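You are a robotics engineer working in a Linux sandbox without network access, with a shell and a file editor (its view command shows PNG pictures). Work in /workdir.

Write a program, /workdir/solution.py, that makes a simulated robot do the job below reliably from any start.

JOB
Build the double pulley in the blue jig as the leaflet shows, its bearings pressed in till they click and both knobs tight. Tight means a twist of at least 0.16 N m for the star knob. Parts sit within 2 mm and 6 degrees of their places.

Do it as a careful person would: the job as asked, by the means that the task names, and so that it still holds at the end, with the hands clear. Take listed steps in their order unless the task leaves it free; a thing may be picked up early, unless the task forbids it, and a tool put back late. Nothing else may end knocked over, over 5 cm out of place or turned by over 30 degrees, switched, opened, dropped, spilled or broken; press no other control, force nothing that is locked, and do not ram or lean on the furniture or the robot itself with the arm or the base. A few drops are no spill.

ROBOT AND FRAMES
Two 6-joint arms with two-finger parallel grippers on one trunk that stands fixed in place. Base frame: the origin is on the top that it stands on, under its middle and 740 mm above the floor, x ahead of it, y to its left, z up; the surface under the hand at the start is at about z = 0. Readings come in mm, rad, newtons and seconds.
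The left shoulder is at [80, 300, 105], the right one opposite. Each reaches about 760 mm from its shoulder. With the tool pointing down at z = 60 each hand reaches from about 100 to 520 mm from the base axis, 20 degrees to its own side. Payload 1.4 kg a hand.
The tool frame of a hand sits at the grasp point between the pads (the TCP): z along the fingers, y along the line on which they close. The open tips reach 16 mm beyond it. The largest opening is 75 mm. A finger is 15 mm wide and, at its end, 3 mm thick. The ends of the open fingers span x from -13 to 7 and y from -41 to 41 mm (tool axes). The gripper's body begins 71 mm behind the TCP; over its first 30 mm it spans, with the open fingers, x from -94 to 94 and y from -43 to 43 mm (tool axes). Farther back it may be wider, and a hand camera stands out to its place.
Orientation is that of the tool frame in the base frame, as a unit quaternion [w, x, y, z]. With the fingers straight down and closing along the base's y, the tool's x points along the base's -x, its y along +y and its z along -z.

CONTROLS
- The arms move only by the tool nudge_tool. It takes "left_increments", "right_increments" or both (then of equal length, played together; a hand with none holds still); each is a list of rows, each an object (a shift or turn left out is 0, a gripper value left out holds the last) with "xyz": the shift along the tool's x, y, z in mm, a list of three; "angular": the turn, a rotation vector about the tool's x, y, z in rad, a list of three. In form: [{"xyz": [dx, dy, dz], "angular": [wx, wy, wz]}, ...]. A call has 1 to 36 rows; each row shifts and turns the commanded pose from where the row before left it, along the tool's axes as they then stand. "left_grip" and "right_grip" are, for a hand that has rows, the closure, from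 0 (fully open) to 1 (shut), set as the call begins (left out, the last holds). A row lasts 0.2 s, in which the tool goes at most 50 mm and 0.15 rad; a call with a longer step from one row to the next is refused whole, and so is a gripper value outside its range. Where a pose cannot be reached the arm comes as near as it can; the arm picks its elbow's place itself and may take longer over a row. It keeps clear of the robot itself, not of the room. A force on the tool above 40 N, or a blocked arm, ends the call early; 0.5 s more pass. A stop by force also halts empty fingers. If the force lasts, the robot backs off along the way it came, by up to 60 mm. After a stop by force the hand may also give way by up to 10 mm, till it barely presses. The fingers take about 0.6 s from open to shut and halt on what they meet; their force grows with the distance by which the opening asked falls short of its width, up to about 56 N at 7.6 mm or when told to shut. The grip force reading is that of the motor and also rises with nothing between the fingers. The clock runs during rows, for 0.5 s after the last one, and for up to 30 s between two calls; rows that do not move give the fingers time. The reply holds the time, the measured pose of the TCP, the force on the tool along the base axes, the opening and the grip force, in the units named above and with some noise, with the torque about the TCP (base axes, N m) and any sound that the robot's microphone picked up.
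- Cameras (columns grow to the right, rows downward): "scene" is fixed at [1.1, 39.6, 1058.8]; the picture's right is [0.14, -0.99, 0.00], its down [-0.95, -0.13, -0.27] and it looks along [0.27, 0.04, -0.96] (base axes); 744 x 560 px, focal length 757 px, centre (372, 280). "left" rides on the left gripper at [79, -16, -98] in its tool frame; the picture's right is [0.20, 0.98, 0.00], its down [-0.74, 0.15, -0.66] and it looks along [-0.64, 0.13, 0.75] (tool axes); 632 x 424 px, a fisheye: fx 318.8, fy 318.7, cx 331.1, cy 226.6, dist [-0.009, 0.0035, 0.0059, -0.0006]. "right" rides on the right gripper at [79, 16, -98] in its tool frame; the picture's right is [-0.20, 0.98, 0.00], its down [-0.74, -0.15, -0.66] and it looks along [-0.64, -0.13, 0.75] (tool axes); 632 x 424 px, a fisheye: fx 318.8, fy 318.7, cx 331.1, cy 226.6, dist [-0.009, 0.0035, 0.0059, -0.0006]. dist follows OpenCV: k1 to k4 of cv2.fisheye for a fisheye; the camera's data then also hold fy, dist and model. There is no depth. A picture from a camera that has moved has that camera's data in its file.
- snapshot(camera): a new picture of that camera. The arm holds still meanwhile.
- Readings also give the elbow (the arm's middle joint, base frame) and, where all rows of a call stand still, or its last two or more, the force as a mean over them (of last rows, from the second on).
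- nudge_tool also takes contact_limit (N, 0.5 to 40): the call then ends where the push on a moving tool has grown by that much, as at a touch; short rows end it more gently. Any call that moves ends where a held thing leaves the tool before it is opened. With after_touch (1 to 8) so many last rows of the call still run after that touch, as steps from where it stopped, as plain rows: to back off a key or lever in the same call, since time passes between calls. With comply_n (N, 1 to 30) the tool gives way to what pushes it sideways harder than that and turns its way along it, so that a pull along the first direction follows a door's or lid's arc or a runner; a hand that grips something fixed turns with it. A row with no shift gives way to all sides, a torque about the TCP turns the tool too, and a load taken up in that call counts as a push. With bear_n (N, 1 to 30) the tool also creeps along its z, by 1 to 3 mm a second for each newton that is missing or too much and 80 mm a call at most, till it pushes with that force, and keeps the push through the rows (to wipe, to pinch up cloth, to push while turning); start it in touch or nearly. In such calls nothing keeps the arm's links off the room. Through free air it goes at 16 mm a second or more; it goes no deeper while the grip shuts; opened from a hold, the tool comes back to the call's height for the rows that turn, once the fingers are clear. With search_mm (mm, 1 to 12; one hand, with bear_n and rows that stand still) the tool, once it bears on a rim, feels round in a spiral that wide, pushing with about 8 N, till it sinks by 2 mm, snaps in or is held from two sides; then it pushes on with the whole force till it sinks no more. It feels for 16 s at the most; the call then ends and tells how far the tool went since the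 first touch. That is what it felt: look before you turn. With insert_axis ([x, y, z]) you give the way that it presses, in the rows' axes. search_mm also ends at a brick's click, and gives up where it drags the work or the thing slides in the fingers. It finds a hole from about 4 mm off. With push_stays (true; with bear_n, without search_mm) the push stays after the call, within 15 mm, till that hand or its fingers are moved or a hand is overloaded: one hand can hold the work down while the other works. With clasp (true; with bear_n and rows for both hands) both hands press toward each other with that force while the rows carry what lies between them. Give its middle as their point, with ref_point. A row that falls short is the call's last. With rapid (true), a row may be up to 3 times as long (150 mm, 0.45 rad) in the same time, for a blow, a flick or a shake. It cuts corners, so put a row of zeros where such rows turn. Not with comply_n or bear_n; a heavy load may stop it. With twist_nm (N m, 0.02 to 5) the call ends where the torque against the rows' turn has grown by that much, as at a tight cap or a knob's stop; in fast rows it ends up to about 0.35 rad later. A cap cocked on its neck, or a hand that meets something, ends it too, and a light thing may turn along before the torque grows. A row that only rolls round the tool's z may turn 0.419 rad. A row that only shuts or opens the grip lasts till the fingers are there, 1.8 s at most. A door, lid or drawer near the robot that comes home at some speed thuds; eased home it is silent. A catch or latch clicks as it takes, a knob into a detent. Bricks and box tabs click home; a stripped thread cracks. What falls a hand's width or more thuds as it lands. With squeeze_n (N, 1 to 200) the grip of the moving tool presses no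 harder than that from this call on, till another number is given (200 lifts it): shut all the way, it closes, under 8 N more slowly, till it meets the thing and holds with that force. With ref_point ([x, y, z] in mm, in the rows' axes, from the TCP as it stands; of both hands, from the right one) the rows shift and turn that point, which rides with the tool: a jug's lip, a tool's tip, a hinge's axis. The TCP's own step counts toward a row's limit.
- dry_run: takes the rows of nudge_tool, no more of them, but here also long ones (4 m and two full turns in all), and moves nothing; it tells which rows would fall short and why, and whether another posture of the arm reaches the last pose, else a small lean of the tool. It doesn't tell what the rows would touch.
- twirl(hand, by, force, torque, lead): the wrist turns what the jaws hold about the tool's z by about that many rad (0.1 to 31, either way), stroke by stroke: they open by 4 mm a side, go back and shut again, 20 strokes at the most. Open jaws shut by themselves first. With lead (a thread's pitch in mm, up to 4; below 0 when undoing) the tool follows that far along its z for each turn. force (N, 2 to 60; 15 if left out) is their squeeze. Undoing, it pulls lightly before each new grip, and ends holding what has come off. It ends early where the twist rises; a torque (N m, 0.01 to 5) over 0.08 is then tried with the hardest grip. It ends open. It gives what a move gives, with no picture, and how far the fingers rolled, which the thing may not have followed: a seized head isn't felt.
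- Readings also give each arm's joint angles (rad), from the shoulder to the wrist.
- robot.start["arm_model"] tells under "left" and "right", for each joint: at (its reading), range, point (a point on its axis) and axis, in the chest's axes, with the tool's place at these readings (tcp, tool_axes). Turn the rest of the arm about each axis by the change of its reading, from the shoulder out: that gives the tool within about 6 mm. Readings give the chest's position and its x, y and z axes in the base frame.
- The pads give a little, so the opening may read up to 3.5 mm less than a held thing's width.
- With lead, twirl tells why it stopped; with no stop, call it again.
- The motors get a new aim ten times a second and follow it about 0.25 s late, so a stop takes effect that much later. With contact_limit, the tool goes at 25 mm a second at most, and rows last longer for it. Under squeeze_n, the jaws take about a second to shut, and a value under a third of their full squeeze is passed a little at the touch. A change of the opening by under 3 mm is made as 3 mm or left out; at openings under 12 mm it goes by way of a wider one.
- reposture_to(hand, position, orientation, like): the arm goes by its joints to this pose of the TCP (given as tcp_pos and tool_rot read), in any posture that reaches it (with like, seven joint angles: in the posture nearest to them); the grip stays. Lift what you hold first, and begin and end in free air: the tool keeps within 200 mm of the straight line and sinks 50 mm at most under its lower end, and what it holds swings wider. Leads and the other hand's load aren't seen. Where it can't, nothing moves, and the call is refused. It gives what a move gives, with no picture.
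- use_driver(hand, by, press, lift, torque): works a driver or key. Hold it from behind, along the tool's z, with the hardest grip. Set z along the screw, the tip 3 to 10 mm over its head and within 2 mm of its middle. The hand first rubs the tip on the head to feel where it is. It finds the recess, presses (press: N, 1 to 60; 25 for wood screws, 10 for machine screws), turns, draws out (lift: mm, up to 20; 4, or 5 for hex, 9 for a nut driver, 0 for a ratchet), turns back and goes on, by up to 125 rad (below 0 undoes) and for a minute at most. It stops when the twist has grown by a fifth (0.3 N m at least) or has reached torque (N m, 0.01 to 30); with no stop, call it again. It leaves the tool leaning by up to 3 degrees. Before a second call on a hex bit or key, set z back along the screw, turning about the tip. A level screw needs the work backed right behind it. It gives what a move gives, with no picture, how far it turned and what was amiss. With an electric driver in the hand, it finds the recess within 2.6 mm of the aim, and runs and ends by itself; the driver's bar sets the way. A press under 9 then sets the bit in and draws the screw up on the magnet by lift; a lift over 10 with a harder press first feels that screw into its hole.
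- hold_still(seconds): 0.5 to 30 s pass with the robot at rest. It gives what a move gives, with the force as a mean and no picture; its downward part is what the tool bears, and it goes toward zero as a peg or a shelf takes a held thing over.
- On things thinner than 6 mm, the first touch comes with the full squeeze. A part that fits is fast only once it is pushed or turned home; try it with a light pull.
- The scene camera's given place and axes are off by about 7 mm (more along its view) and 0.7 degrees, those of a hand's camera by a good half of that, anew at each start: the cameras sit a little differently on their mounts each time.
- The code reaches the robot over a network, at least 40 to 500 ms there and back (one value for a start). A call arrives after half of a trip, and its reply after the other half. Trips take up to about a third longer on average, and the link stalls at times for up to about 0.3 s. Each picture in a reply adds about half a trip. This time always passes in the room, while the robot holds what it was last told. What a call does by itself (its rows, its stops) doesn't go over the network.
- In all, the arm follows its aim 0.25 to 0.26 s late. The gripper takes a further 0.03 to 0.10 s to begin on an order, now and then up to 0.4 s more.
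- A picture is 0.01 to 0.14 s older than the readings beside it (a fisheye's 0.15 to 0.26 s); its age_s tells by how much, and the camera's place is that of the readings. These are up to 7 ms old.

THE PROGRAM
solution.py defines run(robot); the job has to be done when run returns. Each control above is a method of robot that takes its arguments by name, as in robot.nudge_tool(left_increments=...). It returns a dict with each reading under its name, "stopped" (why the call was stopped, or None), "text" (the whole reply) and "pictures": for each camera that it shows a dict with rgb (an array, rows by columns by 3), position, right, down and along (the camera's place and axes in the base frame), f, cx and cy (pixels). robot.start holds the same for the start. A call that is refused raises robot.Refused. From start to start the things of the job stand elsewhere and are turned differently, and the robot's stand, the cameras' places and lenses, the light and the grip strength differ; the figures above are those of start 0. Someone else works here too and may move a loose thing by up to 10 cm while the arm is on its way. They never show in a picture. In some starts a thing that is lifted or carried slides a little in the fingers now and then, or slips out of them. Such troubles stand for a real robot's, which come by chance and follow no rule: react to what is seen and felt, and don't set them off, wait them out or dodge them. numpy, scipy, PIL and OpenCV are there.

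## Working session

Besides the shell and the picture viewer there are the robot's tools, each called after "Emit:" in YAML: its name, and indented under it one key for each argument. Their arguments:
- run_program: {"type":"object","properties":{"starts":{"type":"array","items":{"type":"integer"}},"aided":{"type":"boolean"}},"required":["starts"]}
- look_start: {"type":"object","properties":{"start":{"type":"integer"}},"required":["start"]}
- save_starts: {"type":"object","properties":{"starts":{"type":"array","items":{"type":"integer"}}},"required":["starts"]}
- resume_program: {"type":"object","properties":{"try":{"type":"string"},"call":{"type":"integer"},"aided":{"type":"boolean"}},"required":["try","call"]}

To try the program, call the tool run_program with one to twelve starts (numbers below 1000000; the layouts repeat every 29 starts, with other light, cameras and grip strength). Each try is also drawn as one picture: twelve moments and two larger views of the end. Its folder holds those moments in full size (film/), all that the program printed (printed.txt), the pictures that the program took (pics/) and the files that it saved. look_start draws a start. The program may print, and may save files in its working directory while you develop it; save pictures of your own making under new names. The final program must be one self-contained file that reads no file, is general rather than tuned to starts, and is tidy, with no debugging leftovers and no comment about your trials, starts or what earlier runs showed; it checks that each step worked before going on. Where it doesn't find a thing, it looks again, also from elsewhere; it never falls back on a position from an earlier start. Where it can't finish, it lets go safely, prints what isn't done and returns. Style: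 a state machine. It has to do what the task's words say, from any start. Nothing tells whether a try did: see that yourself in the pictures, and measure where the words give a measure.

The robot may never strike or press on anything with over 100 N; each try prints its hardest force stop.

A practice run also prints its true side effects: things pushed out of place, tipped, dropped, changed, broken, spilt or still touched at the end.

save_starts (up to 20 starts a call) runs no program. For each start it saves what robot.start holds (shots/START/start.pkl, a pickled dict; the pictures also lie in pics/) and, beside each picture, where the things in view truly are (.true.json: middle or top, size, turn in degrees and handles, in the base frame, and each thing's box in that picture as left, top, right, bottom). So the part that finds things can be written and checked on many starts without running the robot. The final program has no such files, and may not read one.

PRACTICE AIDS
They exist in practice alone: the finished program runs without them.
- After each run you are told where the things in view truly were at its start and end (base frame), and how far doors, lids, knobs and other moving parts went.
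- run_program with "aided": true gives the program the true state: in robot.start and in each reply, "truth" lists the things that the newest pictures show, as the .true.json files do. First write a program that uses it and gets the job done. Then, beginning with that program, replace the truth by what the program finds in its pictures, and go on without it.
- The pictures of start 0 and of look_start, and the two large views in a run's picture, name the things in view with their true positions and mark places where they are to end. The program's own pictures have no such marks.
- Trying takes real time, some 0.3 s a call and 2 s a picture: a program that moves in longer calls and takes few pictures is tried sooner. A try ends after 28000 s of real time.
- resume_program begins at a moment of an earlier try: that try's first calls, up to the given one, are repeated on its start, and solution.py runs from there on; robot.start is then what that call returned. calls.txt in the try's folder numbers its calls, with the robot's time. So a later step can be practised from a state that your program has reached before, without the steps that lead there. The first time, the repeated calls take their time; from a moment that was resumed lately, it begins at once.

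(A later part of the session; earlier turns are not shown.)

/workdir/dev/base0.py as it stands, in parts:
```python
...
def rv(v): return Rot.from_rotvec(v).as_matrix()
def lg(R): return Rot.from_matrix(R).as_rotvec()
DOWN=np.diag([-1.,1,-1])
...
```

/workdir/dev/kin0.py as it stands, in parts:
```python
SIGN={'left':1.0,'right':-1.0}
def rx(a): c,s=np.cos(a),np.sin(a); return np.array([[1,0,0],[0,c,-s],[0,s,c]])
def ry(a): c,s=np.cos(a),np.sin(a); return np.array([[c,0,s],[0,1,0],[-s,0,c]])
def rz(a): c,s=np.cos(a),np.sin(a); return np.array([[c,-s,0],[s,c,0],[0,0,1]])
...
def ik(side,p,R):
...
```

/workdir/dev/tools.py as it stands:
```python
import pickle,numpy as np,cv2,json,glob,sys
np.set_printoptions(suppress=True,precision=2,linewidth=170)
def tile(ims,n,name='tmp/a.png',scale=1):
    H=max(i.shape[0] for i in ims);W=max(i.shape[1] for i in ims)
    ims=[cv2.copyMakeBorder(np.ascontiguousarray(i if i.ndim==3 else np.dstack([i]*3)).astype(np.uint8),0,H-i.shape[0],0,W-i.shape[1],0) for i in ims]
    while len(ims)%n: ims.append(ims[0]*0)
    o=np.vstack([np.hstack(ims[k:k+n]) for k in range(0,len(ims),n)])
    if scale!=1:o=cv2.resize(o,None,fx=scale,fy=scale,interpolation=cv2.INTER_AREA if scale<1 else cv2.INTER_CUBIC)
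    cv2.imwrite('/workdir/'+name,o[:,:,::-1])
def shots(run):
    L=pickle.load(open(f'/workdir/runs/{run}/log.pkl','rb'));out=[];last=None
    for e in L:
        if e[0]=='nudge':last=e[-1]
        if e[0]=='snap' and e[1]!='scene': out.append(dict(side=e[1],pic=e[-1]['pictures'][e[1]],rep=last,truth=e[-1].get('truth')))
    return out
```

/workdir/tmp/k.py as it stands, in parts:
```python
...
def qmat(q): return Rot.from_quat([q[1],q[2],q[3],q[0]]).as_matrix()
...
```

View /workdir/tmp/a.png

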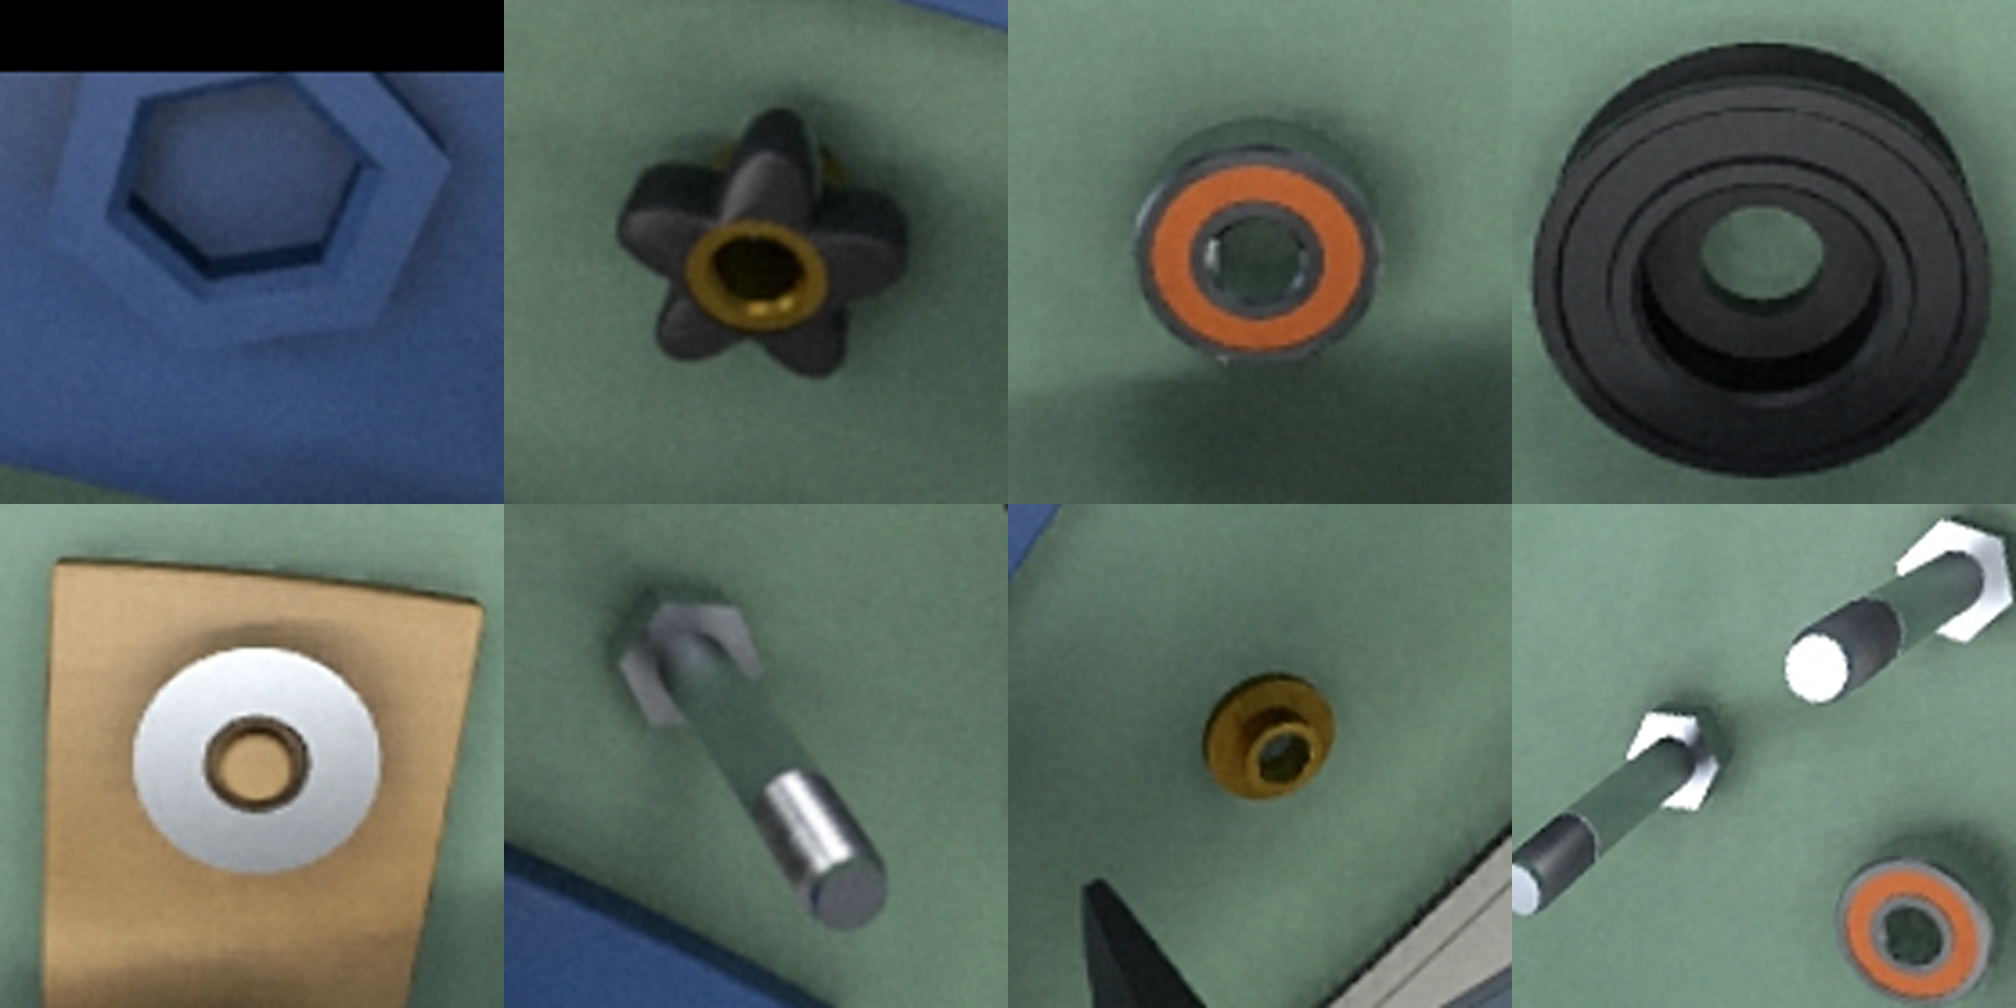

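```bash
cd /workdir; cat > dev/ba.py <<'E'
exec(open('/workdir/dev/tools.py').read())
exec(open('/workdir/dev/base0.py').read())
exec(open('/workdir/dev/kin0.py').read())
from scipy.optimize import least_squares
class Lens:
    def __init__(s,pic):
        s.f=np.array([pic['f'],pic.get('fy',pic['f'])]);s.c=np.array([pic['cx'],pic['cy']]);s.k=pic.get('dist')
    def px(s,X):
        r=np.hypot(X[...,0],X[...,1])+1e-9;t=np.arctan2(r,X[...,2]);t2=t*t;k=s.k
        d=t*(1+t2*(k[0]+t2*(k[1]+t2*(k[2]+t2*k[3]))))/r
        return X[...,:2]*d[...,None]*s.f+s.c
    def ray(s,uv):
        x=(np.asarray(uv,float)-s.c)/s.f;d=np.linalg.norm(x,axis=-1)+1e-9;t=d.copy();k=s.k
        for _ in range(5):
            t2=t*t;t=d/(1+t2*(k[0]+t2*(k[1]+t2*(k[2]+t2*k[3]))))
        return np.concatenate([x*(np.sin(t)/d)[...,None],np.cos(t)[...,None]],-1)
def campose(pic): return np.array(pic['position']),Rot.from_matrix(np.array([pic['right'],pic['down'],pic['along']]).T).as_matrix()
def samp(im,uv): return cv2.remap(im,uv[...,0].astype(np.float32),uv[...,1].astype(np.float32),cv2.INTER_LINEAR,borderValue=0)
def jigedges(C,L,W,H,n=24):
    P=[];T=[];O=[]
    for ax,sg in ((0,1),(0,-1),(1,1),(1,-1)):
        half=(L/2,W/2);o=np.zeros(3);o[ax]=sg;t=np.zeros(3);t[1-ax]=1
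        k=n if ax==1 else n//2
        z=0 if C[ax]*sg>half[ax] else H
        for a in np.linspace(-1,1,k)*(half[1-ax]-4):
            P.append(o*half[ax]+t*a+[0,0,z]);T.append(t);O.append(o)
    return np.array(P),np.array(T),np.array(O)
def search(im,lens,p,R,P,T,O,reach):
    uv=lens.px((P-p)@R);t=lens.px((P+T*.1-p)@R)-uv;o=lens.px((P+O*.1-p)@R)-uv
    n=np.stack([t[:,1],-t[:,0]],1);n/=np.linalg.norm(n,axis=1)[:,None];n*=np.sign((n*o).sum(1))[:,None]
    s=np.arange(-reach-4,reach+4.01,.5);tt=np.stack([-n[:,1],n[:,0]],1)
    pr=sum(samp(im,uv[:,None]+n[:,None]*s[None,:,None]+tt[:,None]*a) for a in (-2,-1,0,1,2))/5
    sm=pr.sum(-1)+1;b=(pr[...,2]-pr[...,1])/sm
    blue=(b>.06)&((pr[...,2]-pr[...,0])/sm>.15);green=((pr[...,1]-pr[...,0])/sm>.03)&(b<-.01)&(sm>90)
    g=np.linalg.norm(pr[:,2:]-pr[:,:-2],axis=-1);g=np.pad(g,((0,0),(1,1)))
    gg=np.pad(pr[:,2:,1]-pr[:,:-2,1]-(pr[:,2:,2]-pr[:,:-2,2]),((0,0),(1,1)))
    ok=np.roll(blue,6,1)&np.roll(green,-6,1);ok[:,:7]=0;ok[:,-7:]=0
    sc=np.where(ok,gg,0);i=sc.argmax(1);r=np.arange(len(i));good=sc[r,i]>3
    i=np.clip(i,4,len(s)-5);w=np.maximum(gg[r[:,None],i[:,None]+np.arange(-3,4)],0)**2+1e-9
    off=s[i]+.5*(w*np.arange(-3,4)).sum(1)/w.sum(1)
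    return uv+n*off[:,None],n,good
def fitcam(im,lens,p,R,dims,reaches=(30,20,10,4,3)):
    p0,R0=p,R;x=np.zeros(6)
    for reach in reaches:
        P,T,O=jigedges(p,*dims);q,n,g=search(im,lens,p,R,P,T,O,reach)
        def res(x): return np.concatenate([((lens.px((P[g]-p0-x[:3])@(rv(x[3:])@R0))-q[g])*n[g]).sum(1),x[:3]/30,x[3:]/.15])
        x=least_squares(res,x,loss='soft_l1',f_scale=max(.3,reach/10)).x
        p,R=p0+x[:3],rv(x[3:])@R0
    return p,R,P,q,n,g,res(x)[:-6]
E
cat > tmp/ba1.py <<'E'
exec(open('/workdir/dev/ba.py').read())
S=shots('004_start0');ims=[]
J=np.array([335,33,0]);RJ=rz(np.pi/2)
for i in (4,7,13,20,45,50):
    pic=S[i]['pic'];im=pic['rgb'].astype(np.float32);lens=Lens(pic);p,R=campose(pic)
    p,R=RJ.T@(p-J),RJ.T@R
    p1,R1,P,q,n,g,r=fitcam(im,lens,p,R,(198,80,6))
    print(i,RJ@(p1-p),np.degrees(RJ@lg(R1@R.T)),g.sum(),r.std())
    o=pic['rgb'].copy()
    for u in lens.px((P-p)@R): cv2.circle(o,tuple(int(a) for a in u),1,(255,0,0),-1)
    for u in lens.px((P-p1)@R1): cv2.circle(o,tuple(int(a) for a in u),1,(255,255,0),-1)
    for t in S[i]['truth']:
        X=RJ.T@(np.array(t['centre'][:2]+[t['foot_top_z'][1]])-J)
        cv2.circle(o,tuple(int(a) for a in lens.px((X-p)@R)),2,(255,0,0),-1)
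        cv2.circle(o,tuple(int(a) for a in lens.px((X-p1)@R1)),2,(255,255,0),-1)
    ims.append(o)
tile(ims,3)
E
python3 tmp/ba1.py
```

```text
4 [21.51 -1.63 -8.35] [-1.1   0.44  3.28] 72 0.7493562364806977
7 [ 18.52  -3.69 -17.12] [1.08 0.31 3.59] 71 0.6341720417944982
13 [26.52 -2.85 -9.16] [0.03 1.17 3.58] 72 0.524503966568552
20 [ -5.15  -2.89 -17.34] [-0.3  -1.39  3.41] 72 0.4339041086537737
45 [ -0.84   4.62 -19.47] [-0.95 -2.21  2.52] 51 0.08078583626260374
50 [ 18.39   7.36 -16.19] [ 1.01 -1.17  2.64] 58 0.3938638911622467
```

View /workdir/tmp/a.png

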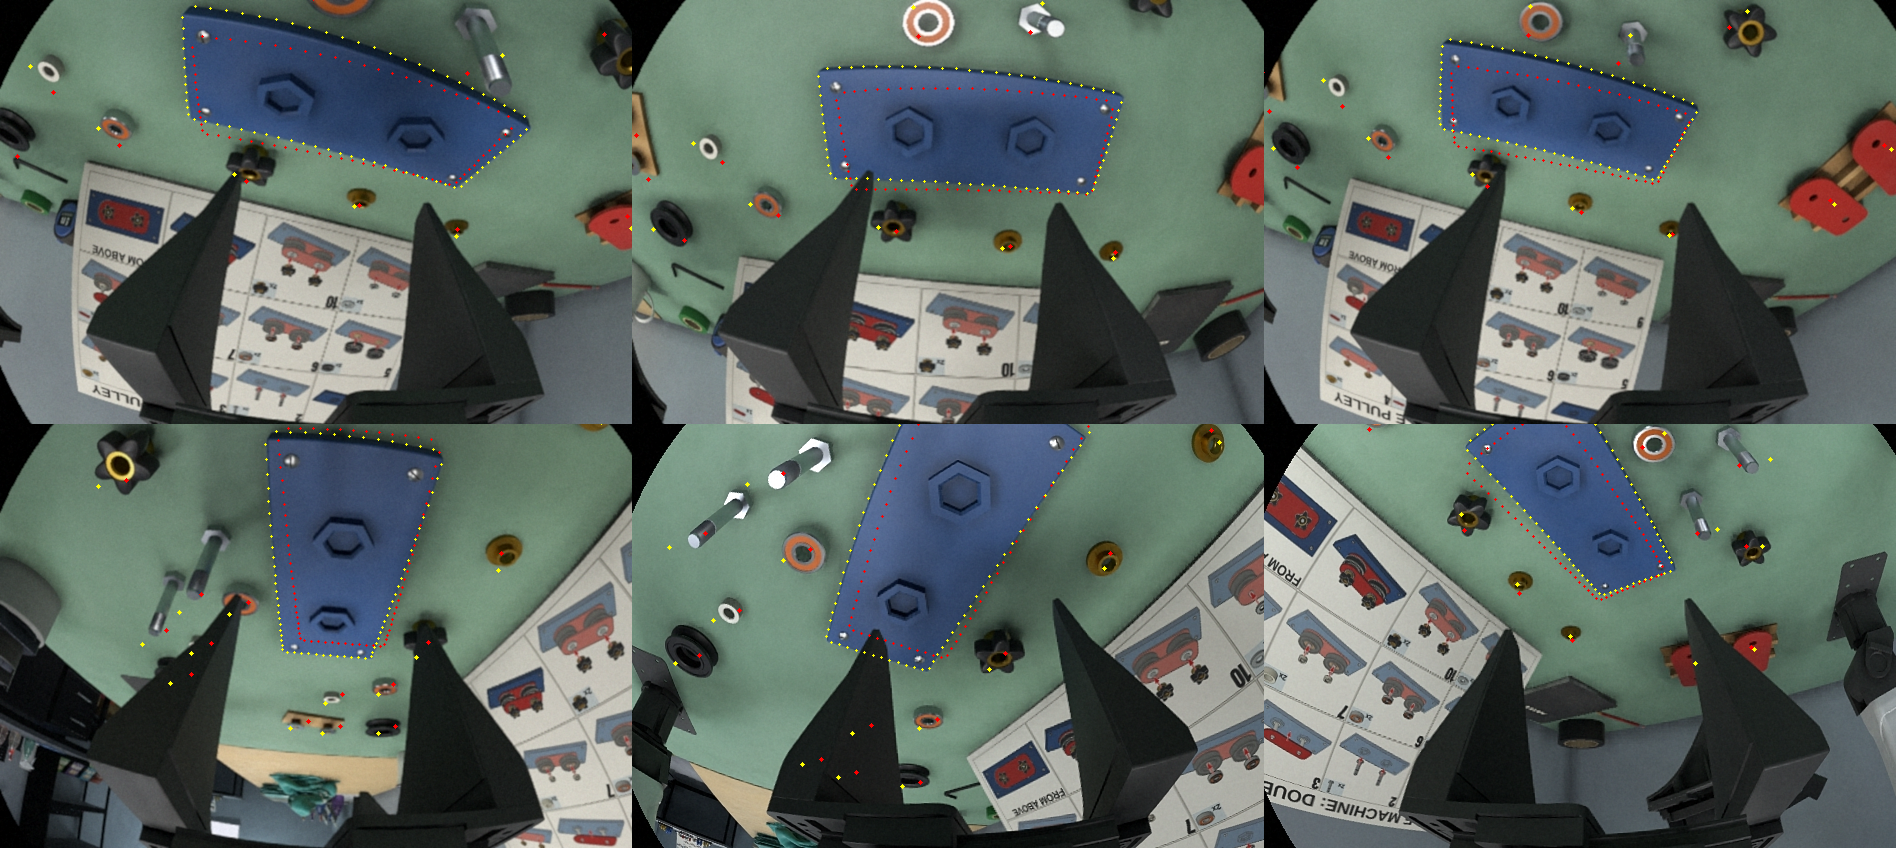

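```bash
cd /workdir; cat > tmp/ba2.py <<'E'
exec(open('/workdir/dev/ba.py').read())
from scipy.sparse import lil_matrix
run=sys.argv[1];J=np.array([float(sys.argv[2]),float(sys.argv[3]),0]);RJ=rz(np.pi/2+float(sys.argv[4]))
S=shots(run);D=[];dims=np.array([200,84,6.])
def blobs(rgb,kind):
    f=rgb.astype(np.float32);r,g,b=f[...,0],f[...,1],f[...,2]
    m=(r>1.45*g)&(g>1.15*b)&(r>70) if kind=='ball bearing' else None
    n,l,st,ce=cv2.connectedComponentsWithStats(m.astype(np.uint8))
    out=[]
    for i in range(1,n):
        if st[i,4]<80:continue
        cs,h=cv2.findContours((l==i).astype(np.uint8),cv2.RETR_CCOMP,cv2.CHAIN_APPROX_NONE)
        if len(cs)<2 or max(len(c) for c in cs[1:])<12: continue
        ys,xs=np.nonzero(l==i);out.append(np.stack([xs,ys],1).astype(float))
    return out
for i,s in enumerate(S):
    if i%38<4: continue
    pic=s['pic'];im=pic['rgb'].astype(np.float32);lens=Lens(pic);p,R=campose(pic)
    pl,Rl=RJ.T@(p-J),RJ.T@R
    p1,R1,P,q,n,g,r=fitcam(im,lens,pl,Rl,dims)
    cnt=[g[a:b].sum() for a,b in ((0,12),(12,24),(24,48),(48,72))]
    if min(cnt)<4 or r.std()>1.2: print('skip',i,cnt,r.std());continue
    lm=[]
    for px in blobs(pic['rgb'],'ball bearing'):
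        d=lens.ray(px)@R1.T;k=(10-p1[2])/d[:,2];X=p1+d*k[:,None];w=k**2/np.abs(d[:,2]);c=(X*w[:,None]).sum(0)/w.sum()
        for t in s['truth']:
            if t['name']=='ball bearing' and np.linalg.norm((RJ@c+J)[:2]-t['centre'][:2])<30: lm.append((np.array(t['centre'][:2]+[10.]),lens.px((c-p1)@R1)))
    D.append(dict(i=i,lens=lens,p=p1,R=R1,P=P[g],q=q[g],n=n[g],lm=lm,s=s))
def res(x):
    o=[];Jx=np.array([x[3],x[4],0]);Rx=rz(np.pi/2+x[5])
    for k,d in enumerate(D):
        y=x[7+6*k:13+6*k];p=d['p']+y[:3];R=rv(y[3:])@d['R']
        o.append(((d['lens'].px((d['P']*x[:3]/dims-p)@R)-d['q'])*d['n']).sum(1)-x[6])
        for X,u in d['lm']: o.append(.3*(d['lens'].px((Rx.T@(X-Jx)-p)@R)-u))
    return np.concatenate(o)
x=np.r_[dims,J[:2],float(sys.argv[4]),0,np.zeros(6*len(D))]
sp=lil_matrix((len(res(x)),len(x)));a=0;sp[:,:7]=1
for k,d in enumerate(D):
    m=len(d['P'])+2*len(d['lm']);sp[a:a+m,7+6*k:13+6*k]=1;a+=m
r=least_squares(res,x,jac_sparsity=sp,loss='soft_l1',f_scale=.3,x_scale='jac',max_nfev=60);x=r.x
print(len(D),x[:7],r.fun.std(),np.median(np.abs(r.fun)))
Jx=np.array([x[3],x[4],0]);Rx=rz(np.pi/2+x[5]);out=[]
for k,d in enumerate(D):
    y=x[7+6*k:13+6*k];p=Jx+Rx@(d['p']+y[:3]);R=Rx@rv(y[3:])@d['R']
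    out.append(dict(i=d['i'],p=p,R=R,s=d['s']))
pickle.dump((x[:7],out),open(f'tmp/ba_{run}.pkl','wb'))
E
grep jig runs/004_start*/printed.txt; time python3 tmp/ba2.py 004_start0 325 33 0 |tail -3;  python3 tmp/ba2.py 004_start3 310 -70 0 |tail -3; python3 tmp/ba2.py 004_start8 280 -15 0|tail -3
```

```text
runs/004_start0/printed.txt:jig [330.9069556  33.5874598   8.       ]
runs/004_start3/printed.txt:jig [310.49638805 -69.70167219   8.        ]
runs/004_start8/printed.txt:jig [277.40111232 -11.28794123   8.        ]
skip 68 [np.int64(12), np.int64(1), np.int64(17), np.int64(24)] 0.10358469282864109
skip 69 [np.int64(12), np.int64(0), np.int64(21), np.int64(21)] 0.07481732967971416
52 [199.42  82.57   8.85 328.41  24.78   0.    -0.32] 0.2545564624073849 0.07279377806050724
skip 6 [np.int64(12), np.int64(0), np.int64(16), np.int64(21)] 0.13662946527042863
skip 67 [np.int64(12), np.int64(0), np.int64(22), np.int64(20)] 0.09734925105561977
66 [201.93  84.81   8.1  329.36 -75.27   0.     0.44] 0.261491271569554 0.06760212031040208
skip 52 [np.int64(0), np.int64(11), np.int64(17), np.int64(19)] 0.1580508318124585
skip 74 [np.int64(2), np.int64(12), np.int64(20), np.int64(24)] 0.1025865977702012
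61 [202.51  84.85   7.53 276.63 -24.52   0.01   0.33] 0.24258742614777046 0.07019236471069562
real	0m2.928s
user	0m3.027s
sys	0m0.126s
```

```bash
cd /workdir; cat >> dev/tools.py <<'E'
def gn(res,x,groups=None,it=12,scale=.3,eps=1e-4):
    x=np.array(x,float)
    for _ in range(it):
        r=res(x);Jm=np.zeros((len(r),len(x)))
        for j in range(len(x)):
            d=np.zeros(len(x));d[j]=eps;Jm[:,j]=(res(x+d)-r)/eps
        w=1/(1+(r/scale)**2)
        H=Jm.T@(Jm*w[:,None]);x=x-np.linalg.solve(H+1e-9*np.eye(len(x)),Jm.T@(w*r))
    return x,res(x),np.sqrt(np.diag(np.linalg.inv(H+1e-9*np.eye(len(x)))))
E
sed -i 's/^r=least_squares.*/x,rr,sd=gn(res,x,it=6);print(sd[:7]*.15)/; s/r.fun/rr/g; s/dims=np.array(\[200,84,6.\])/dims=np.array([202,84,8.])/' tmp/ba2.py
time python3 tmp/ba2.py 004_start0 328 25 0 |tail -2;  python3 tmp/ba2.py 004_start3 329 -75 0 |tail -2; python3 tmp/ba2.py 004_start8 277 -24 0|tail -2
cat > tmp/e1.py <<'E'
exec(open('/workdir/dev/ba.py').read())
for run in ('004_start0','004_start8'):
  x,D=pickle.load(open(f'tmp/ba_{run}.pkl','rb'))
  for d in D[::2]:
    s=d['s'];sd=s['side'];p,R=campose(s['pic']);tp=np.array(s['rep'][sd+'_tcp_pos']);tR=qmat(s['rep'][sd+'_tool_rot'])
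    dR=d['R']@R.T;tcp=d['p']+dR@(tp-p);a=ik(sd,tp,tR)
    print(d['i'],sd[0],a,'tcp',(tcp-tp).round(1),'rot',np.degrees(lg(dR)).round(1))
E
python3 tmp/e1.py
```

```text
[0.19 0.11 0.06 0.08 0.07 0.   0.05]
52 [199.35  82.58   8.97 328.36  24.77   0.    -0.26] 0.2652045249088745 0.062253888306361804
[0.24 0.13 0.06 0.15 0.16 0.   0.05]
66 [201.3   84.2    8.3  329.37 -75.22   0.     0.19] 0.2654174967473953 0.05909983853034044
[0.26 0.14 0.08 0.43 0.24 0.   0.05]
61 [202.15  84.43   7.82 277.18 -24.47   0.01   0.2 ] 0.23324928589126956 0.06309071422790484
4 l [-0.91  0.25  0.1  -0.61  0.34  0.91] tcp [ 5.7 -5.  -5.7] rot [-1.1 -2.6  3.4]
7 l [-0.76  0.59 -0.48 -0.1  -0.01  0.57] tcp [  1.7  -4.6 -12.2] rot [ 0.7 -3.8  3.6]
10 l [-0.86  0.35 -0.11 -0.21  0.19  1.76] tcp [ 2.   0.9 -8.5] rot [-0.4 -3.5  3.1]
12 l [-1.03  0.3  -0.15 -0.15  0.37  1.6 ] tcp [ 5.1 -2.7 -7.5] rot [-0.9 -3.4  3.4]
16 l [-0.73  0.34 -0.31 -0.16 -0.1  -0.67] tcp [  0.4  -5.3 -10.9] rot [-0.5 -1.3  3.7]
18 l [-0.73  0.38 -0.29 -0.09  0.04  1.37] tcp [  2.6  -2.4 -10.7] rot [ 0.9 -3.1  3.4]
20 l [-0.63  0.21  0.13 -0.5  -0.31 -1.09] tcp [-4.2 -8.1 -8.7] rot [ 0.4 -1.4  3.6]
22 l [-0.81  0.45 -0.21 -0.43  0.04  0.18] tcp [ 2.5 -7.6 -9.3] rot [ 0.1 -2.5  4. ]
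25 l [-0.78  0.65 -0.49 -0.11 -0.    0.25] tcp [ -0.7  -7.5 -12. ] rot [ 0.9 -4.3  3.6]
27 l [-0.78  0.65 -0.49 -0.11 -0.01  0.24] tcp [  1.1  -5.8 -12.7] rot [ 0.7 -3.8  3.6]
29 l [-0.73  0.34 -0.06 -0.37 -0.14 -0.96] tcp [ -3.3  -6.5 -10.2] rot [-0.1 -2.   3.7]
32 l [-0.7   0.33 -0.31 -0.14 -0.01 -0.07] tcp [-0.6 -9.1 -8.2] rot [ 0.6 -2.9  3.6]
37 l [-0.83  0.4  -0.23 -0.26  0.06  0.6 ] tcp [  4.2  -5.8 -10.2] rot [ 0.3 -2.8  3.7]
43 r [ 0.84  0.66 -0.5  -0.21  0.    0.03] tcp [ 0.1  4.7 -5.4] rot [-0.8 -2.7  2.5]
47 r [ 1.13  0.5  -0.32 -0.29 -0.36 -1.26] tcp [-2.4  4.4 -5.7] rot [-1.  -2.2  2.4]
49 r [ 1.13  0.5  -0.31 -0.3  -0.36 -1.26] tcp [-0.5  3.9 -5.9] rot [-1.1 -2.1  2.1]
52 r [ 0.72  0.55 -0.5  -0.18  0.22  1.04] tcp [ 0.6  5.5 -5. ] rot [-0.3 -3.2  2.3]
55 r [ 0.84  0.58 -0.55 -0.09 -0.09 -0.89] tcp [-0.   3.6 -6.2] rot [-1.1 -2.3  2.4]
57 r [ 0.84  0.56 -0.53 -0.1  -0.09 -0.89] tcp [ 0.2  2.7 -6. ] rot [-1.1 -2.2  2.3]
59 r [ 0.87  0.53 -0.47 -0.12 -0.1  -0.96] tcp [-0.7  4.1 -6.3] rot [-1.  -2.1  2.5]
61 r [ 0.64  0.27 -0.11 -0.34  0.39  1.11] tcp [ 1.4  5.8 -5.6] rot [-0.3 -3.1  2.1]
63 r [ 1.03  0.24  0.08 -0.6  -0.26 -0.74] tcp [ 0.   3.6 -4.4] rot [-1.2 -2.5  2.1]
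65 r [ 1.03  0.24  0.08 -0.6  -0.26 -0.74] tcp [ 0.9  3.  -4.3] rot [-1.2 -2.5  1.8]
70 r [ 1.07  0.28 -0.15 -0.37 -0.3  -0.88] tcp [ 0.   3.8 -4. ] rot [-1.1 -2.5  1.9]
72 r [ 1.03  0.45 -0.18 -0.44 -0.35 -1.11] tcp [-1.2  4.3 -4.5] rot [-1.3 -2.1  2.2]
74 r [ 0.97  0.62 -0.58 -0.12 -0.22 -1.21] tcp [-0.9  4.2 -5.8] rot [-1.1 -2.2  2.3]
4 l [-1.1   0.29  0.03 -0.51  0.38  1.11] tcp [-8.8 -9.2  4.7] rot [ 0.3 -2.9  1.4]
7 l [-0.93  0.58 -0.46 -0.11 -0.02  0.74] tcp [-8.1 -6.2  4.7] rot [ 1.8 -3.8  1.3]
10 l [-1.05  0.39 -0.15 -0.16  0.18  1.96] tcp [ -1.8 -16.5   3.8] rot [ 1.2 -4.3  0.9]
12 l [-1.03  0.25 -0.14 -0.2   0.16  1.06] tcp [-8.  -9.   5.4] rot [ 1.1 -3.2  1.2]
14 l [-0.83  0.16 -0.06 -0.35 -0.27 -0.81] tcp [-4.  13.9  2.9] rot [ 1.7 -2.6  2.1]
16 l [-0.85  0.4  -0.4  -0.14 -0.23 -1.04] tcp [-3.2 13.6  5.1] rot [ 1.8 -3.5  1.7]
18 l [-0.92  0.36 -0.28 -0.08  0.04  1.56] tcp [ -5.2 -11.9   5.2] rot [ 1.5 -4.   0.9]
20 l [-0.84  0.16  0.19 -0.57 -0.27 -0.88] tcp [-2.8 10.2  3.9] rot [ 2.6 -3.   1.9]
22 l [-0.98  0.46 -0.23 -0.42  0.07  0.34] tcp [-9.7  0.3  3.4] rot [ 1.3 -2.8  1.8]
24 l [-0.94  0.63 -0.47 -0.13 -0.01  0.41] tcp [-11.   -3.9   4.7] rot [ 1.8 -3.8  0.8]
26 l [-0.92  0.29 -0.27 -0.24  0.04  0.16] tcp [-13.2  -0.4   7.1] rot [ 2.  -3.3  1.9]
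28 l [-0.92  0.31 -0.03 -0.4  -0.12 -0.77] tcp [-3.7 10.6  7.1] rot [ 1.7 -3.1  1.5]
30 l [-1.12  0.01  0.21 -0.56  0.27  0.63] tcp [-9.6 -2.3  5. ] rot [ 0.2 -2.7  2.2]
33 l [-0.98  0.01  0.35 -0.8   0.08  0.17] tcp [-9.4  3.8  3.6] rot [ 0.8 -2.3  2.4]
35 l [-0.98  0.    0.35 -0.8   0.08  0.17] tcp [-9.5  4.   3.6] rot [ 0.8 -2.3  2.4]
37 l [-0.91  0.36 -0.28 -0.12  0.1   1.15] tcp [ -8.8 -10.    4.8] rot [ 1.6 -3.8  1.1]
43 r [ 0.87  0.36 -0.04 -0.37  0.    0.  ] tcp [-5.5 -8.2  4.1] rot [-2.8 -0.5 -0. ]
47 r [ 1.22  0.25  0.03 -0.35 -0.37 -1.35] tcp [-0.1  1.4 -1.8] rot [-2.6 -1.1 -0.1]
49 r [ 1.22  0.25  0.02 -0.35 -0.37 -1.35] tcp [ 0.9  0.8 -1.7] rot [-2.6 -1.2 -0.3]
51 r [ 0.89  0.    0.1  -0.41  0.11  0.32] tcp [ -4.9 -14.9   0.6] rot [-2.9 -0.1 -0.7]
54 r [ 1.01 -0.05  0.32 -0.61 -0.27 -0.66] tcp [-3.3 -4.3 -1.9] rot [-2.5 -0.1 -0.5]
56 r [ 1.02  0.31 -0.17 -0.16 -0.2  -1.47] tcp [ 0.2  4.4 -0.2] rot [-2.8 -1.4 -0. ]
58 r [ 0.73  0.25 -0.07 -0.3   0.22  1.04] tcp [ -1.  -17.2   1.1] rot [-2.8  0.2 -0.4]
60 r [ 1.01  0.3  -0.14 -0.27 -0.13 -0.91] tcp [-2.  -0.6  0.5] rot [-2.8 -0.6 -0.4]
62 r [ 0.91  0.53 -0.4  -0.12  0.   -0.26] tcp [-4.5 -5.3  4. ] rot [-2.8 -1.  -0.4]
64 r [ 1.03  0.34 -0.07 -0.29 -0.26 -1.5 ] tcp [ 0.5  4.1 -0.6] rot [-2.8 -1.2 -0.1]
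66 r [ 0.91  0.23 -0.06 -0.23 -0.09 -1.  ] tcp [-2.4  0.7  1.2] rot [-2.8 -0.7 -0.3]
68 r [ 0.63  0.01  0.19 -0.37  0.39  1.11] tcp [ -0.9 -16.9  -1.9] rot [-3.1  1.  -0.2]
70 r [ 0.89  0.35 -0.15 -0.34 -0.02 -0.16] tcp [-6.6 -6.9  2.2] rot [-3.  -0.6 -0.4]
72 r [ 0.8   0.38 -0.17 -0.24 -0.03 -0.75] tcp [-6.1  0.6  2.6] rot [-2.8 -1.  -0.1]
75 r [ 1.1   0.01  0.35 -0.61 -0.28 -0.82] tcp [-3.  -3.7 -1.6] rot [-2.7 -0.5 -0.5]
real	0m5.881s
user	0m6.676s
sys	0m0.084s
```

```bash
cd /workdir; cat > tmp/e2.py <<'E'
exec(open('/workdir/dev/ba.py').read())
dims=np.array([202,84,8.])
JJ={'004_start0':(328.4,24.8,0),'004_start3':(329.4,-75.2,0),'004_start8':(277.2,-24.5,.01)}
ALL={}
for run,j in JJ.items():
    J=np.array([j[0],j[1],0]);RJ=rz(np.pi/2+j[2]);S=shots(run);D=[]
    for i,s in enumerate(S):
        if i%38<4: continue
        pic=s['pic'];im=pic['rgb'].astype(np.float32);lens=Lens(pic);p,R=campose(pic)
        p1,R1,P,q,n,g,r=fitcam(im,lens,RJ.T@(p-J),RJ.T@R,dims)
        cnt=[g[a:b].sum() for a,b in ((0,12),(12,24),(24,48),(48,72))]
        if min(cnt)<4 or r.std()>1.2: continue
        sd=s['side'];tp=np.array(s['rep'][sd+'_tcp_pos']);tR=qmat(s['rep'][sd+'_tool_rot'])
        prev=S[i-1]['rep']
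        D.append(dict(i=i,side=sd,p=J+RJ@p1,R=RJ@R1,cp=p,cR=R,tp=tp,tR=tR,F=s['rep'][sd+'_wrist_force'],T=s['rep'][sd+'_ft_torque'],q=s['rep'][sd+'_joint angles'],qprev=prev[sd+'_joint angles'],res=np.median(np.abs(r))))
    ALL[run]=D
    for sd in ('left','right'):
        m=np.array([np.r_[d['tR'].T@(d['cp']-d['tp']),np.degrees(lg(d['tR'].T@d['cR']))] for d in D if d['side']==sd]);print(run,sd,m.mean(0),m.std(0),np.mean([d['res'] for d in D]))
pickle.dump(ALL,open('tmp/poses.pkl','wb'))
E
python3 tmp/e2.py
cat > tmp/e3.py <<'E'
exec(open('/workdir/dev/ba.py').read())
ALL=pickle.load(open('tmp/poses.pkl','rb'))
def canon(sd,q):
    s=SIGN[sd];return np.array([-s*q[0],q[1],q[3]-np.pi/2,q[4]-np.pi/2,s*(q[5]-np.pi/2),s*q[6]])
def frames(sd,a):
    R=rz(a[0]);p=np.array([60,300*SIGN[sd],105.]);F=[(p,np.array([0,0,1.]))];p=p+R@[20,0,0];F.append((p,R[:,1]))
    R=R@ry(a[1]);p=p+R@[0,0,264];F.append((p,R[:,1]))
    R=R@ry(a[2]);p=p+R@[245,0,60];F.append((p,R[:,1]))
    R=R@ry(a[3]);p=p+R@[0,0,-74];F.append((p,R[:,0]))
    R=R@rx(a[4]);F.append((p,R[:,2]));R=R@rz(a[5]);c=p+R@[0,0,-60];p=p+R@[-44,0,-166.3]
    return F,c,p,R@DOWN
def grav(sd,a):
    F,c,p,R=frames(sd,a)
    M=[(1.2,(F[1][0]+F[2][0])/2,1),(1.,(F[2][0]+F[3][0])/2,2),(.45,F[3][0],2),(.4,F[4][0],3),(.8,c,5)]
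    return np.array([sum(np.cross(x-F[j][0],[0,0,-9.81e-3*m])@F[j][1] for m,x,k in M if k>=j) for j in range(6)])
names=['off']*6+['cam']*3+['camr']*3+['sag']*4+['back']*6+['base']*3+['baser']*3+['len']*3+['gain']*6
for run,DD in ALL.items():
  for sd in ('left','right'):
    D=[d for d in DD if d['side']==sd]
    for d in D:
        d['a']=ik(sd,d['tp'],d['tR']);d['g']=grav(sd,d['a']);d['dir']=np.sign(canon(sd,d['q'])-canon(sd,d['qprev']))
    mp=np.mean([d['tR'].T@(d['cp']-d['tp']) for d in D],0);mR=Rot.from_matrix([d['tR'].T@d['cR'] for d in D]).mean().as_matrix()
    for d in D:
        R=d['cR']@mR.T;d['a']=ik(sd,d['cp']-R@mp,R)
    def res(x,full=False):
        o=[]
        for d in D:
            a=d['a']+np.radians(x[:6]+np.r_[0,x[12:16],0]*d['g']+x[16:22]*d['dir']+x[31:37]*(d['a']-D[0]['a']))
            F,c,p,R=frames(sd,a)
            p=p+x[28]*(F[2][0]-F[1][0])/264+x[29]*(F[3][0]-F[2][0])/252+x[30]*(F[4][0]-F[3][0])/74
            Rb=rv(np.radians(x[25:28]));p=F[0][0]+Rb@(p-F[0][0])+x[22:25];R=Rb@R
            cp=p+R@(mp+x[6:9]);cR=R@rv(np.radians(x[9:12]))@mR
            dR=cR@d['R'].T;t=np.array([320,0,8.])
            o.append(np.r_[cp+dR@(d['tp']-d['p'])-d['tp'],np.degrees(lg(dR))*3])
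        return np.array(o)
    print(run,sd,len(D))
    for use in (['off','cam','camr'],['off','cam','camr','sag'],['off','cam','camr','sag','base'],['off','cam','camr','sag','base','back'],['off','cam','camr','sag','base','back','len','gain','baser']):
        idx=[i for i,n in enumerate(names) if n in use];pri=np.array([{'off':3,'cam':5,'camr':.5,'sag':1,'back':.3,'base':2,'baser':.3,'len':2,'gain':1}[names[i]] for i in idx])
        def f(y):
            x=np.zeros(len(names));x[idx]=y;return np.r_[res(x).ravel(),.4*y/pri]
        y,r,s=gn(f,np.zeros(len(idx)),it=4,scale=2)
        e=r[:-len(idx)].reshape(-1,6).std(0)/[1,1,1,3,3,3]
        print('  ',len(use),e, y if len(use) in(6,) else '')
E
python3 tmp/e3.py
```

```text
004_start0 left [ 78.17 -16.43 -98.36 -34.29 -27.95  74.68] [0.32 0.28 0.21 0.07 0.14 0.08] 0.07771728378456802
004_start0 right [ 78.42  15.95 -97.8  -29.45 -36.2   96.76] [0.29 0.19 0.3  0.06 0.08 0.08] 0.07771728378456802
004_start3 left [ 78.16 -16.55 -98.43 -34.32 -27.95  74.68] [0.18 0.26 0.25 0.06 0.06 0.08] 0.07856912785153604
004_start3 right [ 78.4   15.95 -97.74 -29.48 -36.23  96.82] [0.19 0.21 0.2  0.06 0.07 0.06] 0.07856912785153604
004_start8 left [ 78.   -16.4  -98.16 -34.37 -27.96  74.72] [0.29 0.23 0.27 0.07 0.06 0.05] 0.07780784359120942
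004_start8 right [ 78.39  15.86 -97.69 -29.57 -36.24  96.83] [0.26 0.26 0.22 0.06 0.07 0.07] 0.07780784359120942
004_start0 left 25
   3 [1.43 1.15 1.39 0.26 0.47 0.19] 
   4 [1.44 1.17 0.85 0.28 0.39 0.18] 
   5 [1.41 1.02 0.8  0.23 0.38 0.19] 
   6 [1.03 0.83 0.81 0.24 0.37 0.2 ] [-0.8   0.62 -1.49 -1.1   2.04  4.05 -2.24 -0.38 11.99 -0.37 -0.57 -0.09  0.01  0.1   0.91  2.89 -0.18 -0.06 -0.06 -0.06 -0.08 -0.05 -7.68  2.62  2.21]
   9 [1.02 0.81 0.67 0.24 0.36 0.18] 
004_start0 right 27
   3 [1.25 0.73 0.63 0.13 0.4  0.13] 
   4 [1.27 0.68 0.56 0.15 0.35 0.13] 
   5 [1.27 0.59 0.55 0.14 0.34 0.13] 
   6 [1.18 0.52 0.53 0.15 0.33 0.12] [ 0.73 -0.02 -1.31 -1.27 -1.66  1.79  1.58  1.3   5.62  0.58 -0.15 -0.07  0.03  0.22  0.8   1.82 -0.07 -0.01  0.01 -0.   -0.01  0.01 -3.37  0.49  2.44]
   9 [1.17 0.51 0.43 0.15 0.32 0.1 ] 
004_start3 left 33
   3 [0.96 1.11 0.72 0.21 0.25 0.21] 
   4 [0.96 1.08 0.72 0.21 0.22 0.2 ] 
   5 [0.92 0.88 0.71 0.18 0.24 0.2 ] 
   6 [0.71 0.86 0.65 0.18 0.24 0.2 ] [-0.24 -1.23  1.38  0.64  1.25  1.45  5.72 -3.5  -3.38 -0.87 -0.36  0.02  0.09 -0.09  0.96  2.92 -0.09 -0.05 -0.03 -0.04 -0.03 -0.07  5.89 -0.58 -0.2 ]
   9 [0.72 0.82 0.58 0.18 0.24 0.2 ] 
004_start3 right 33
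   3 [1.71 1.35 1.15 0.24 0.51 0.3 ] 
   4 [1.58 1.08 0.58 0.29 0.47 0.3 ] 
   5 [1.49 0.86 0.49 0.24 0.47 0.29] 
   6 [1.25 0.68 0.47 0.23 0.45 0.21] [-0.4   0.75  0.66  2.36 -0.91  1.93  4.77 -0.12 -3.64 -0.22 -0.35 -0.04 -0.03 -0.36  1.39  0.95 -0.19 -0.04 -0.02 -0.03 -0.06 -0.19  4.23  3.9  -3.5 ]
   9 [1.23 0.6  0.52 0.22 0.43 0.2 ] 
004_start8 left 31
   3 [1.63 1.23 0.9  0.28 0.45 0.22] 
   4 [1.58 1.21 0.8  0.27 0.42 0.22] 
   5 [1.43 1.19 0.79 0.26 0.4  0.21] 
   6 [1.16 1.11 0.8  0.28 0.39 0.2 ] [-0.62 -0.72 -2.92  0.49  3.79  1.84 10.42 -4.   -4.47  0.09 -0.35  0.01  0.1   0.33  0.91  3.13 -0.15 -0.    0.   -0.02 -0.06 -0.11 -5.11 -4.27 -1.55]
   9 [1.14 1.12 0.7  0.27 0.39 0.19] 
004_start8 right 30
   3 [0.92 1.25 0.98 0.19 0.33 0.22] 
   4 [0.89 0.93 0.65 0.28 0.23 0.22] 
   5 [0.81 0.48 0.56 0.16 0.23 0.21] 
   6 [0.72 0.39 0.54 0.16 0.23 0.2 ] [ 0.56  0.8   2.57  1.86 -2.03 -0.72  9.2   6.43 -3.8   0.03 -0.4  -0.09 -0.05 -0.54  1.64  1.09 -0.09 -0.03  0.01 -0.02 -0.04 -0.04  8.06  0.19 -0.55]
   9 [0.71 0.39 0.43 0.14 0.2  0.17] 
```

```bash
cd /workdir; cat > tmp/f1.py <<'E'
exec(open('/workdir/dev/ba.py').read())
def canon(sd,q):
    s=SIGN[sd];return np.array([-s*q[0],q[1],q[3]-np.pi/2,q[4]-np.pi/2,s*(q[5]-np.pi/2),s*q[6]])
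for run in ('004_start0','004_start3','004_start8'):
  L=pickle.load(open(f'runs/{run}/log.pkl','rb'))
  for sd in ('left','right'):
    E=[];Dr=[];prev=None;pc=None
    for e in L:
        if e[0]=='nudge' and sd+'_increments' in e[1]:
            r=e[-1];q=canon(sd,r[sd+'_joint angles']);c=ik(sd,e[2],e[3])
            if pc is not None:
                n=len(e[1][sd+'_increments']);t=1-.5/n
                cb=ik(sd,pc[0]+(e[2]-pc[0])*t,pc[1]@rv(lg(pc[1].T@e[3])*t))
                E.append((q-c)*1e3);Dr.append((c-cb)*1e3)
            pc=(e[2],e[3])
    E=np.array(E);Dr=np.array(Dr)
    print(run,sd)
    for nm,m in (('+',Dr>3),('-',Dr<-3)):
        print('  ',nm,np.array([E[m[:,j],j].mean() for j in range(6)]),'sd',np.array([E[m[:,j],j].std() for j in range(6)]))
L=pickle.load(open(f'runs/003_start0/log.pkl','rb'))
for e in L[19:48]:
    if e[0]=='nudge': print((canon('left',e[-1]['left_joint angles'])*1e3).round(0),e[-1]['left_tcp_pos'],e[2])
E
python3 tmp/f1.py
```

```text
004_start0 left
   + [-0.84  0.04 -2.32  0.12 -0.58 -5.72] sd [1.36 3.56 4.28 3.9  2.31 3.48]
   - [ 1.19  1.08 -1.3   4.12  3.19 -0.14] sd [1.86 3.25 5.67 5.77 1.57 3.82]
004_start0 right
   + [-0.68 -2.75 -1.24 -2.55 -5.98 -3.74] sd [ 2.89  4.63 10.37  6.04  1.73  3.87]
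   - [ 1.34  2.9   4.42 -2.53  0.6   4.06] sd [3.02 5.29 7.19 6.07 2.3  3.41]
004_start3 left
   + [-0.91 -4.74  1.91 -6.1  -2.42 -0.37] sd [1.62 6.   4.81 7.46 1.75 1.86]
   - [ 1.37  1.14  6.64 -3.08  1.55  5.02] sd [ 1.56  2.85 10.87  4.08  2.58  2.66]
004_start3 right
   + [ 0.42 -3.06 -2.19 -0.79 -1.95 -6.63] sd [2.08 2.4  3.84 3.6  2.09 2.68]
   - [ 1.76  0.55  0.51  3.74  3.73 -0.77] sd [1.35 2.77 3.29 3.73 2.17 2.72]
004_start8 left
   + [-0.21 -3.11 -2.45 -0.86 -3.3  -6.05] sd [2.37 3.16 3.76 4.9  2.65 3.14]
   - [ 0.58  1.63  3.67  3.54  1.31 -1.3 ] sd [3.25 2.27 5.52 2.62 3.14 1.64]
004_start8 right
   + [-2.68 -1.96 -1.13 -1.44  0.01 -1.28] sd [1.75 2.27 1.87 3.04 2.04 2.32]
   - [-1.43  1.53  1.82  2.04  5.92  3.64] sd [1.82 1.96 4.22 3.06 2.75 1.88]
[-873.  431.  -75. -546.  209.  848.] [317.8, -3.5, 71.0] [270.  20.  80.]
[-873.  431.  -75. -546.  209.  848.] [317.8, -3.5, 71.0] [270.  20.  80.]
[-873.  431.  -75. -546.  209.  848.] [317.8, -3.5, 71.0] [270.  20.  80.]
[-873.  431.  -75. -546.  209.  848.] [317.8, -3.5, 71.0] [271.  20.  80.]
[-869.  429.  -72. -548.  209.  848.] [318.6, -2.5, 70.8] [272.  20.  80.]
[-869.  429.  -74. -548.  209.  848.] [318.6, -2.5, 70.8] [273.  20.  80.]
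[-866.  431.  -74. -548.  209.  846.] [319.9, -1.8, 70.7] [274.  20.  80.]
[-862.  431.  -75. -548.  207.  843.] [321.2, -1.1, 70.6] [275.  20.  80.]
[-862.  436.  -80. -548.  209.  843.] [322.2, -1.9, 70.9] [276.  20.  80.]
[-857.  436.  -84. -548.  207.  840.] [323.8, -1.2, 71.1] [277.  20.  80.]
[-857.  438.  -86. -548.  207.  838.] [324.6, -1.3, 71.8] [278.  20.  80.]
[-857.  436.  -80. -550.  207.  840.] [324.1, -0.5, 70.7] [277.  20.  80.]
[-859.  436.  -79. -550.  209.  840.] [322.9, -0.9, 70.4] [276.  20.  80.]
[-860.  435.  -74. -552.  209.  840.] [321.6, -0.7, 69.5] [275.  20.  80.]
[-862.  435.  -74. -552.  209.  840.] [321.2, -1.1, 69.5] [274.  20.  80.]
[-866.  433.  -72. -552.  209.  843.] [319.9, -1.7, 69.6] [273.  20.  80.]
[-867.  429.  -67. -553.  209.  845.] [319.1, -1.5, 69.4] [272.  20.  80.]
[-867.  428.  -60. -557.  209.  845.] [318.2, -0.8, 68.5] [271.  20.  80.]
[-871.  426.  -58. -557.  209.  846.] [317.0, -1.3, 68.7] [270.  20.  80.]
[-867.  422.  -51. -560.  209.  846.] [317.1, -0.1, 68.2] [270.  21.  80.]
[-867.  421.  -51. -560.  209.  846.] [317.3, 0.1, 68.3] [270.  22.  80.]
[-866.  417.  -51. -560.  209.  846.] [318.1, 0.4, 69.9] [270.  23.  80.]
[-864.  414.  -44. -562.  207.  845.] [317.6, 1.8, 69.2] [270.  24.  80.]
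[-864.  412.  -42. -562.  209.  845.] [317.3, 2.4, 69.7] [270.  25.  80.]
[-860.  410.  -37. -564.  207.  843.] [317.8, 3.8, 69.2] [270.  26.  80.]
[-859.  407.  -33. -564.  207.  841.] [317.7, 4.5, 69.4] [270.  27.  80.]
[-859.  405.  -28. -567.  207.  840.] [317.5, 5.7, 68.9] [270.  28.  80.]
[-859.  403.  -28. -567.  207.  840.] [317.2, 5.3, 69.4] [270.  27.  80.]
```

```bash
cd /workdir; df -h . | tail -1; du -sh runs/004_start0; cat > tmp/c1.py <<'E'
exec(open('/workdir/dev/tools.py').read())
import collections
C=collections.defaultdict(list)
for i in range(40):
    s=pickle.load(open(f'shots/{i}/start.pkl','rb'));o=[]
    for c in ('scene','left','right'):
        im=s['pictures'][c]['rgb'];f=im.astype(np.float32)+2
        m=(f[...,1]>1.12*f[...,0])&(f[...,1]>1.03*f[...,2])&(f[...,1]>50)
        t=np.median(f[m],0);o.append(np.r_[t[1],t[0]/t[1],t[2]/t[1],m.mean()])
        if c!='scene':
            for th in json.load(open(f'shots/{i}/pics/000_{c}.true.json'))['things']:
                l,tp,r,b=th['box']
                if 0<l and r<631 and tp>0 and b<200 and r-l>20:
                    cx,cy=(l+r)//2,(tp+b)//2;k=max(r-l,b-tp)//2+12
                    C[th['name']].append(cv2.resize(cv2.copyMakeBorder(im,k,k,k,k,0)[cy:cy+2*k,cx:cx+2*k],(100,100),interpolation=cv2.INTER_CUBIC))
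    if i%3==0: print(i,np.concatenate(o))
ims=[]
for n,v in C.items():
    v=v[:20];ims+=v+[v[0]*0]*(20-len(v))
tile(ims,20)
E
python3 tmp/c1.py
```

```text
/dev/vda        252G  2.0G   80G   3% /
97M	runs/004_start0Traceback (most recent call last):
  File "/workdir/tmp/c1.py", line 12, in <module>
    l,tp,r,b=th['box']
             ~~^^^^^^^
KeyError: 'box'
```

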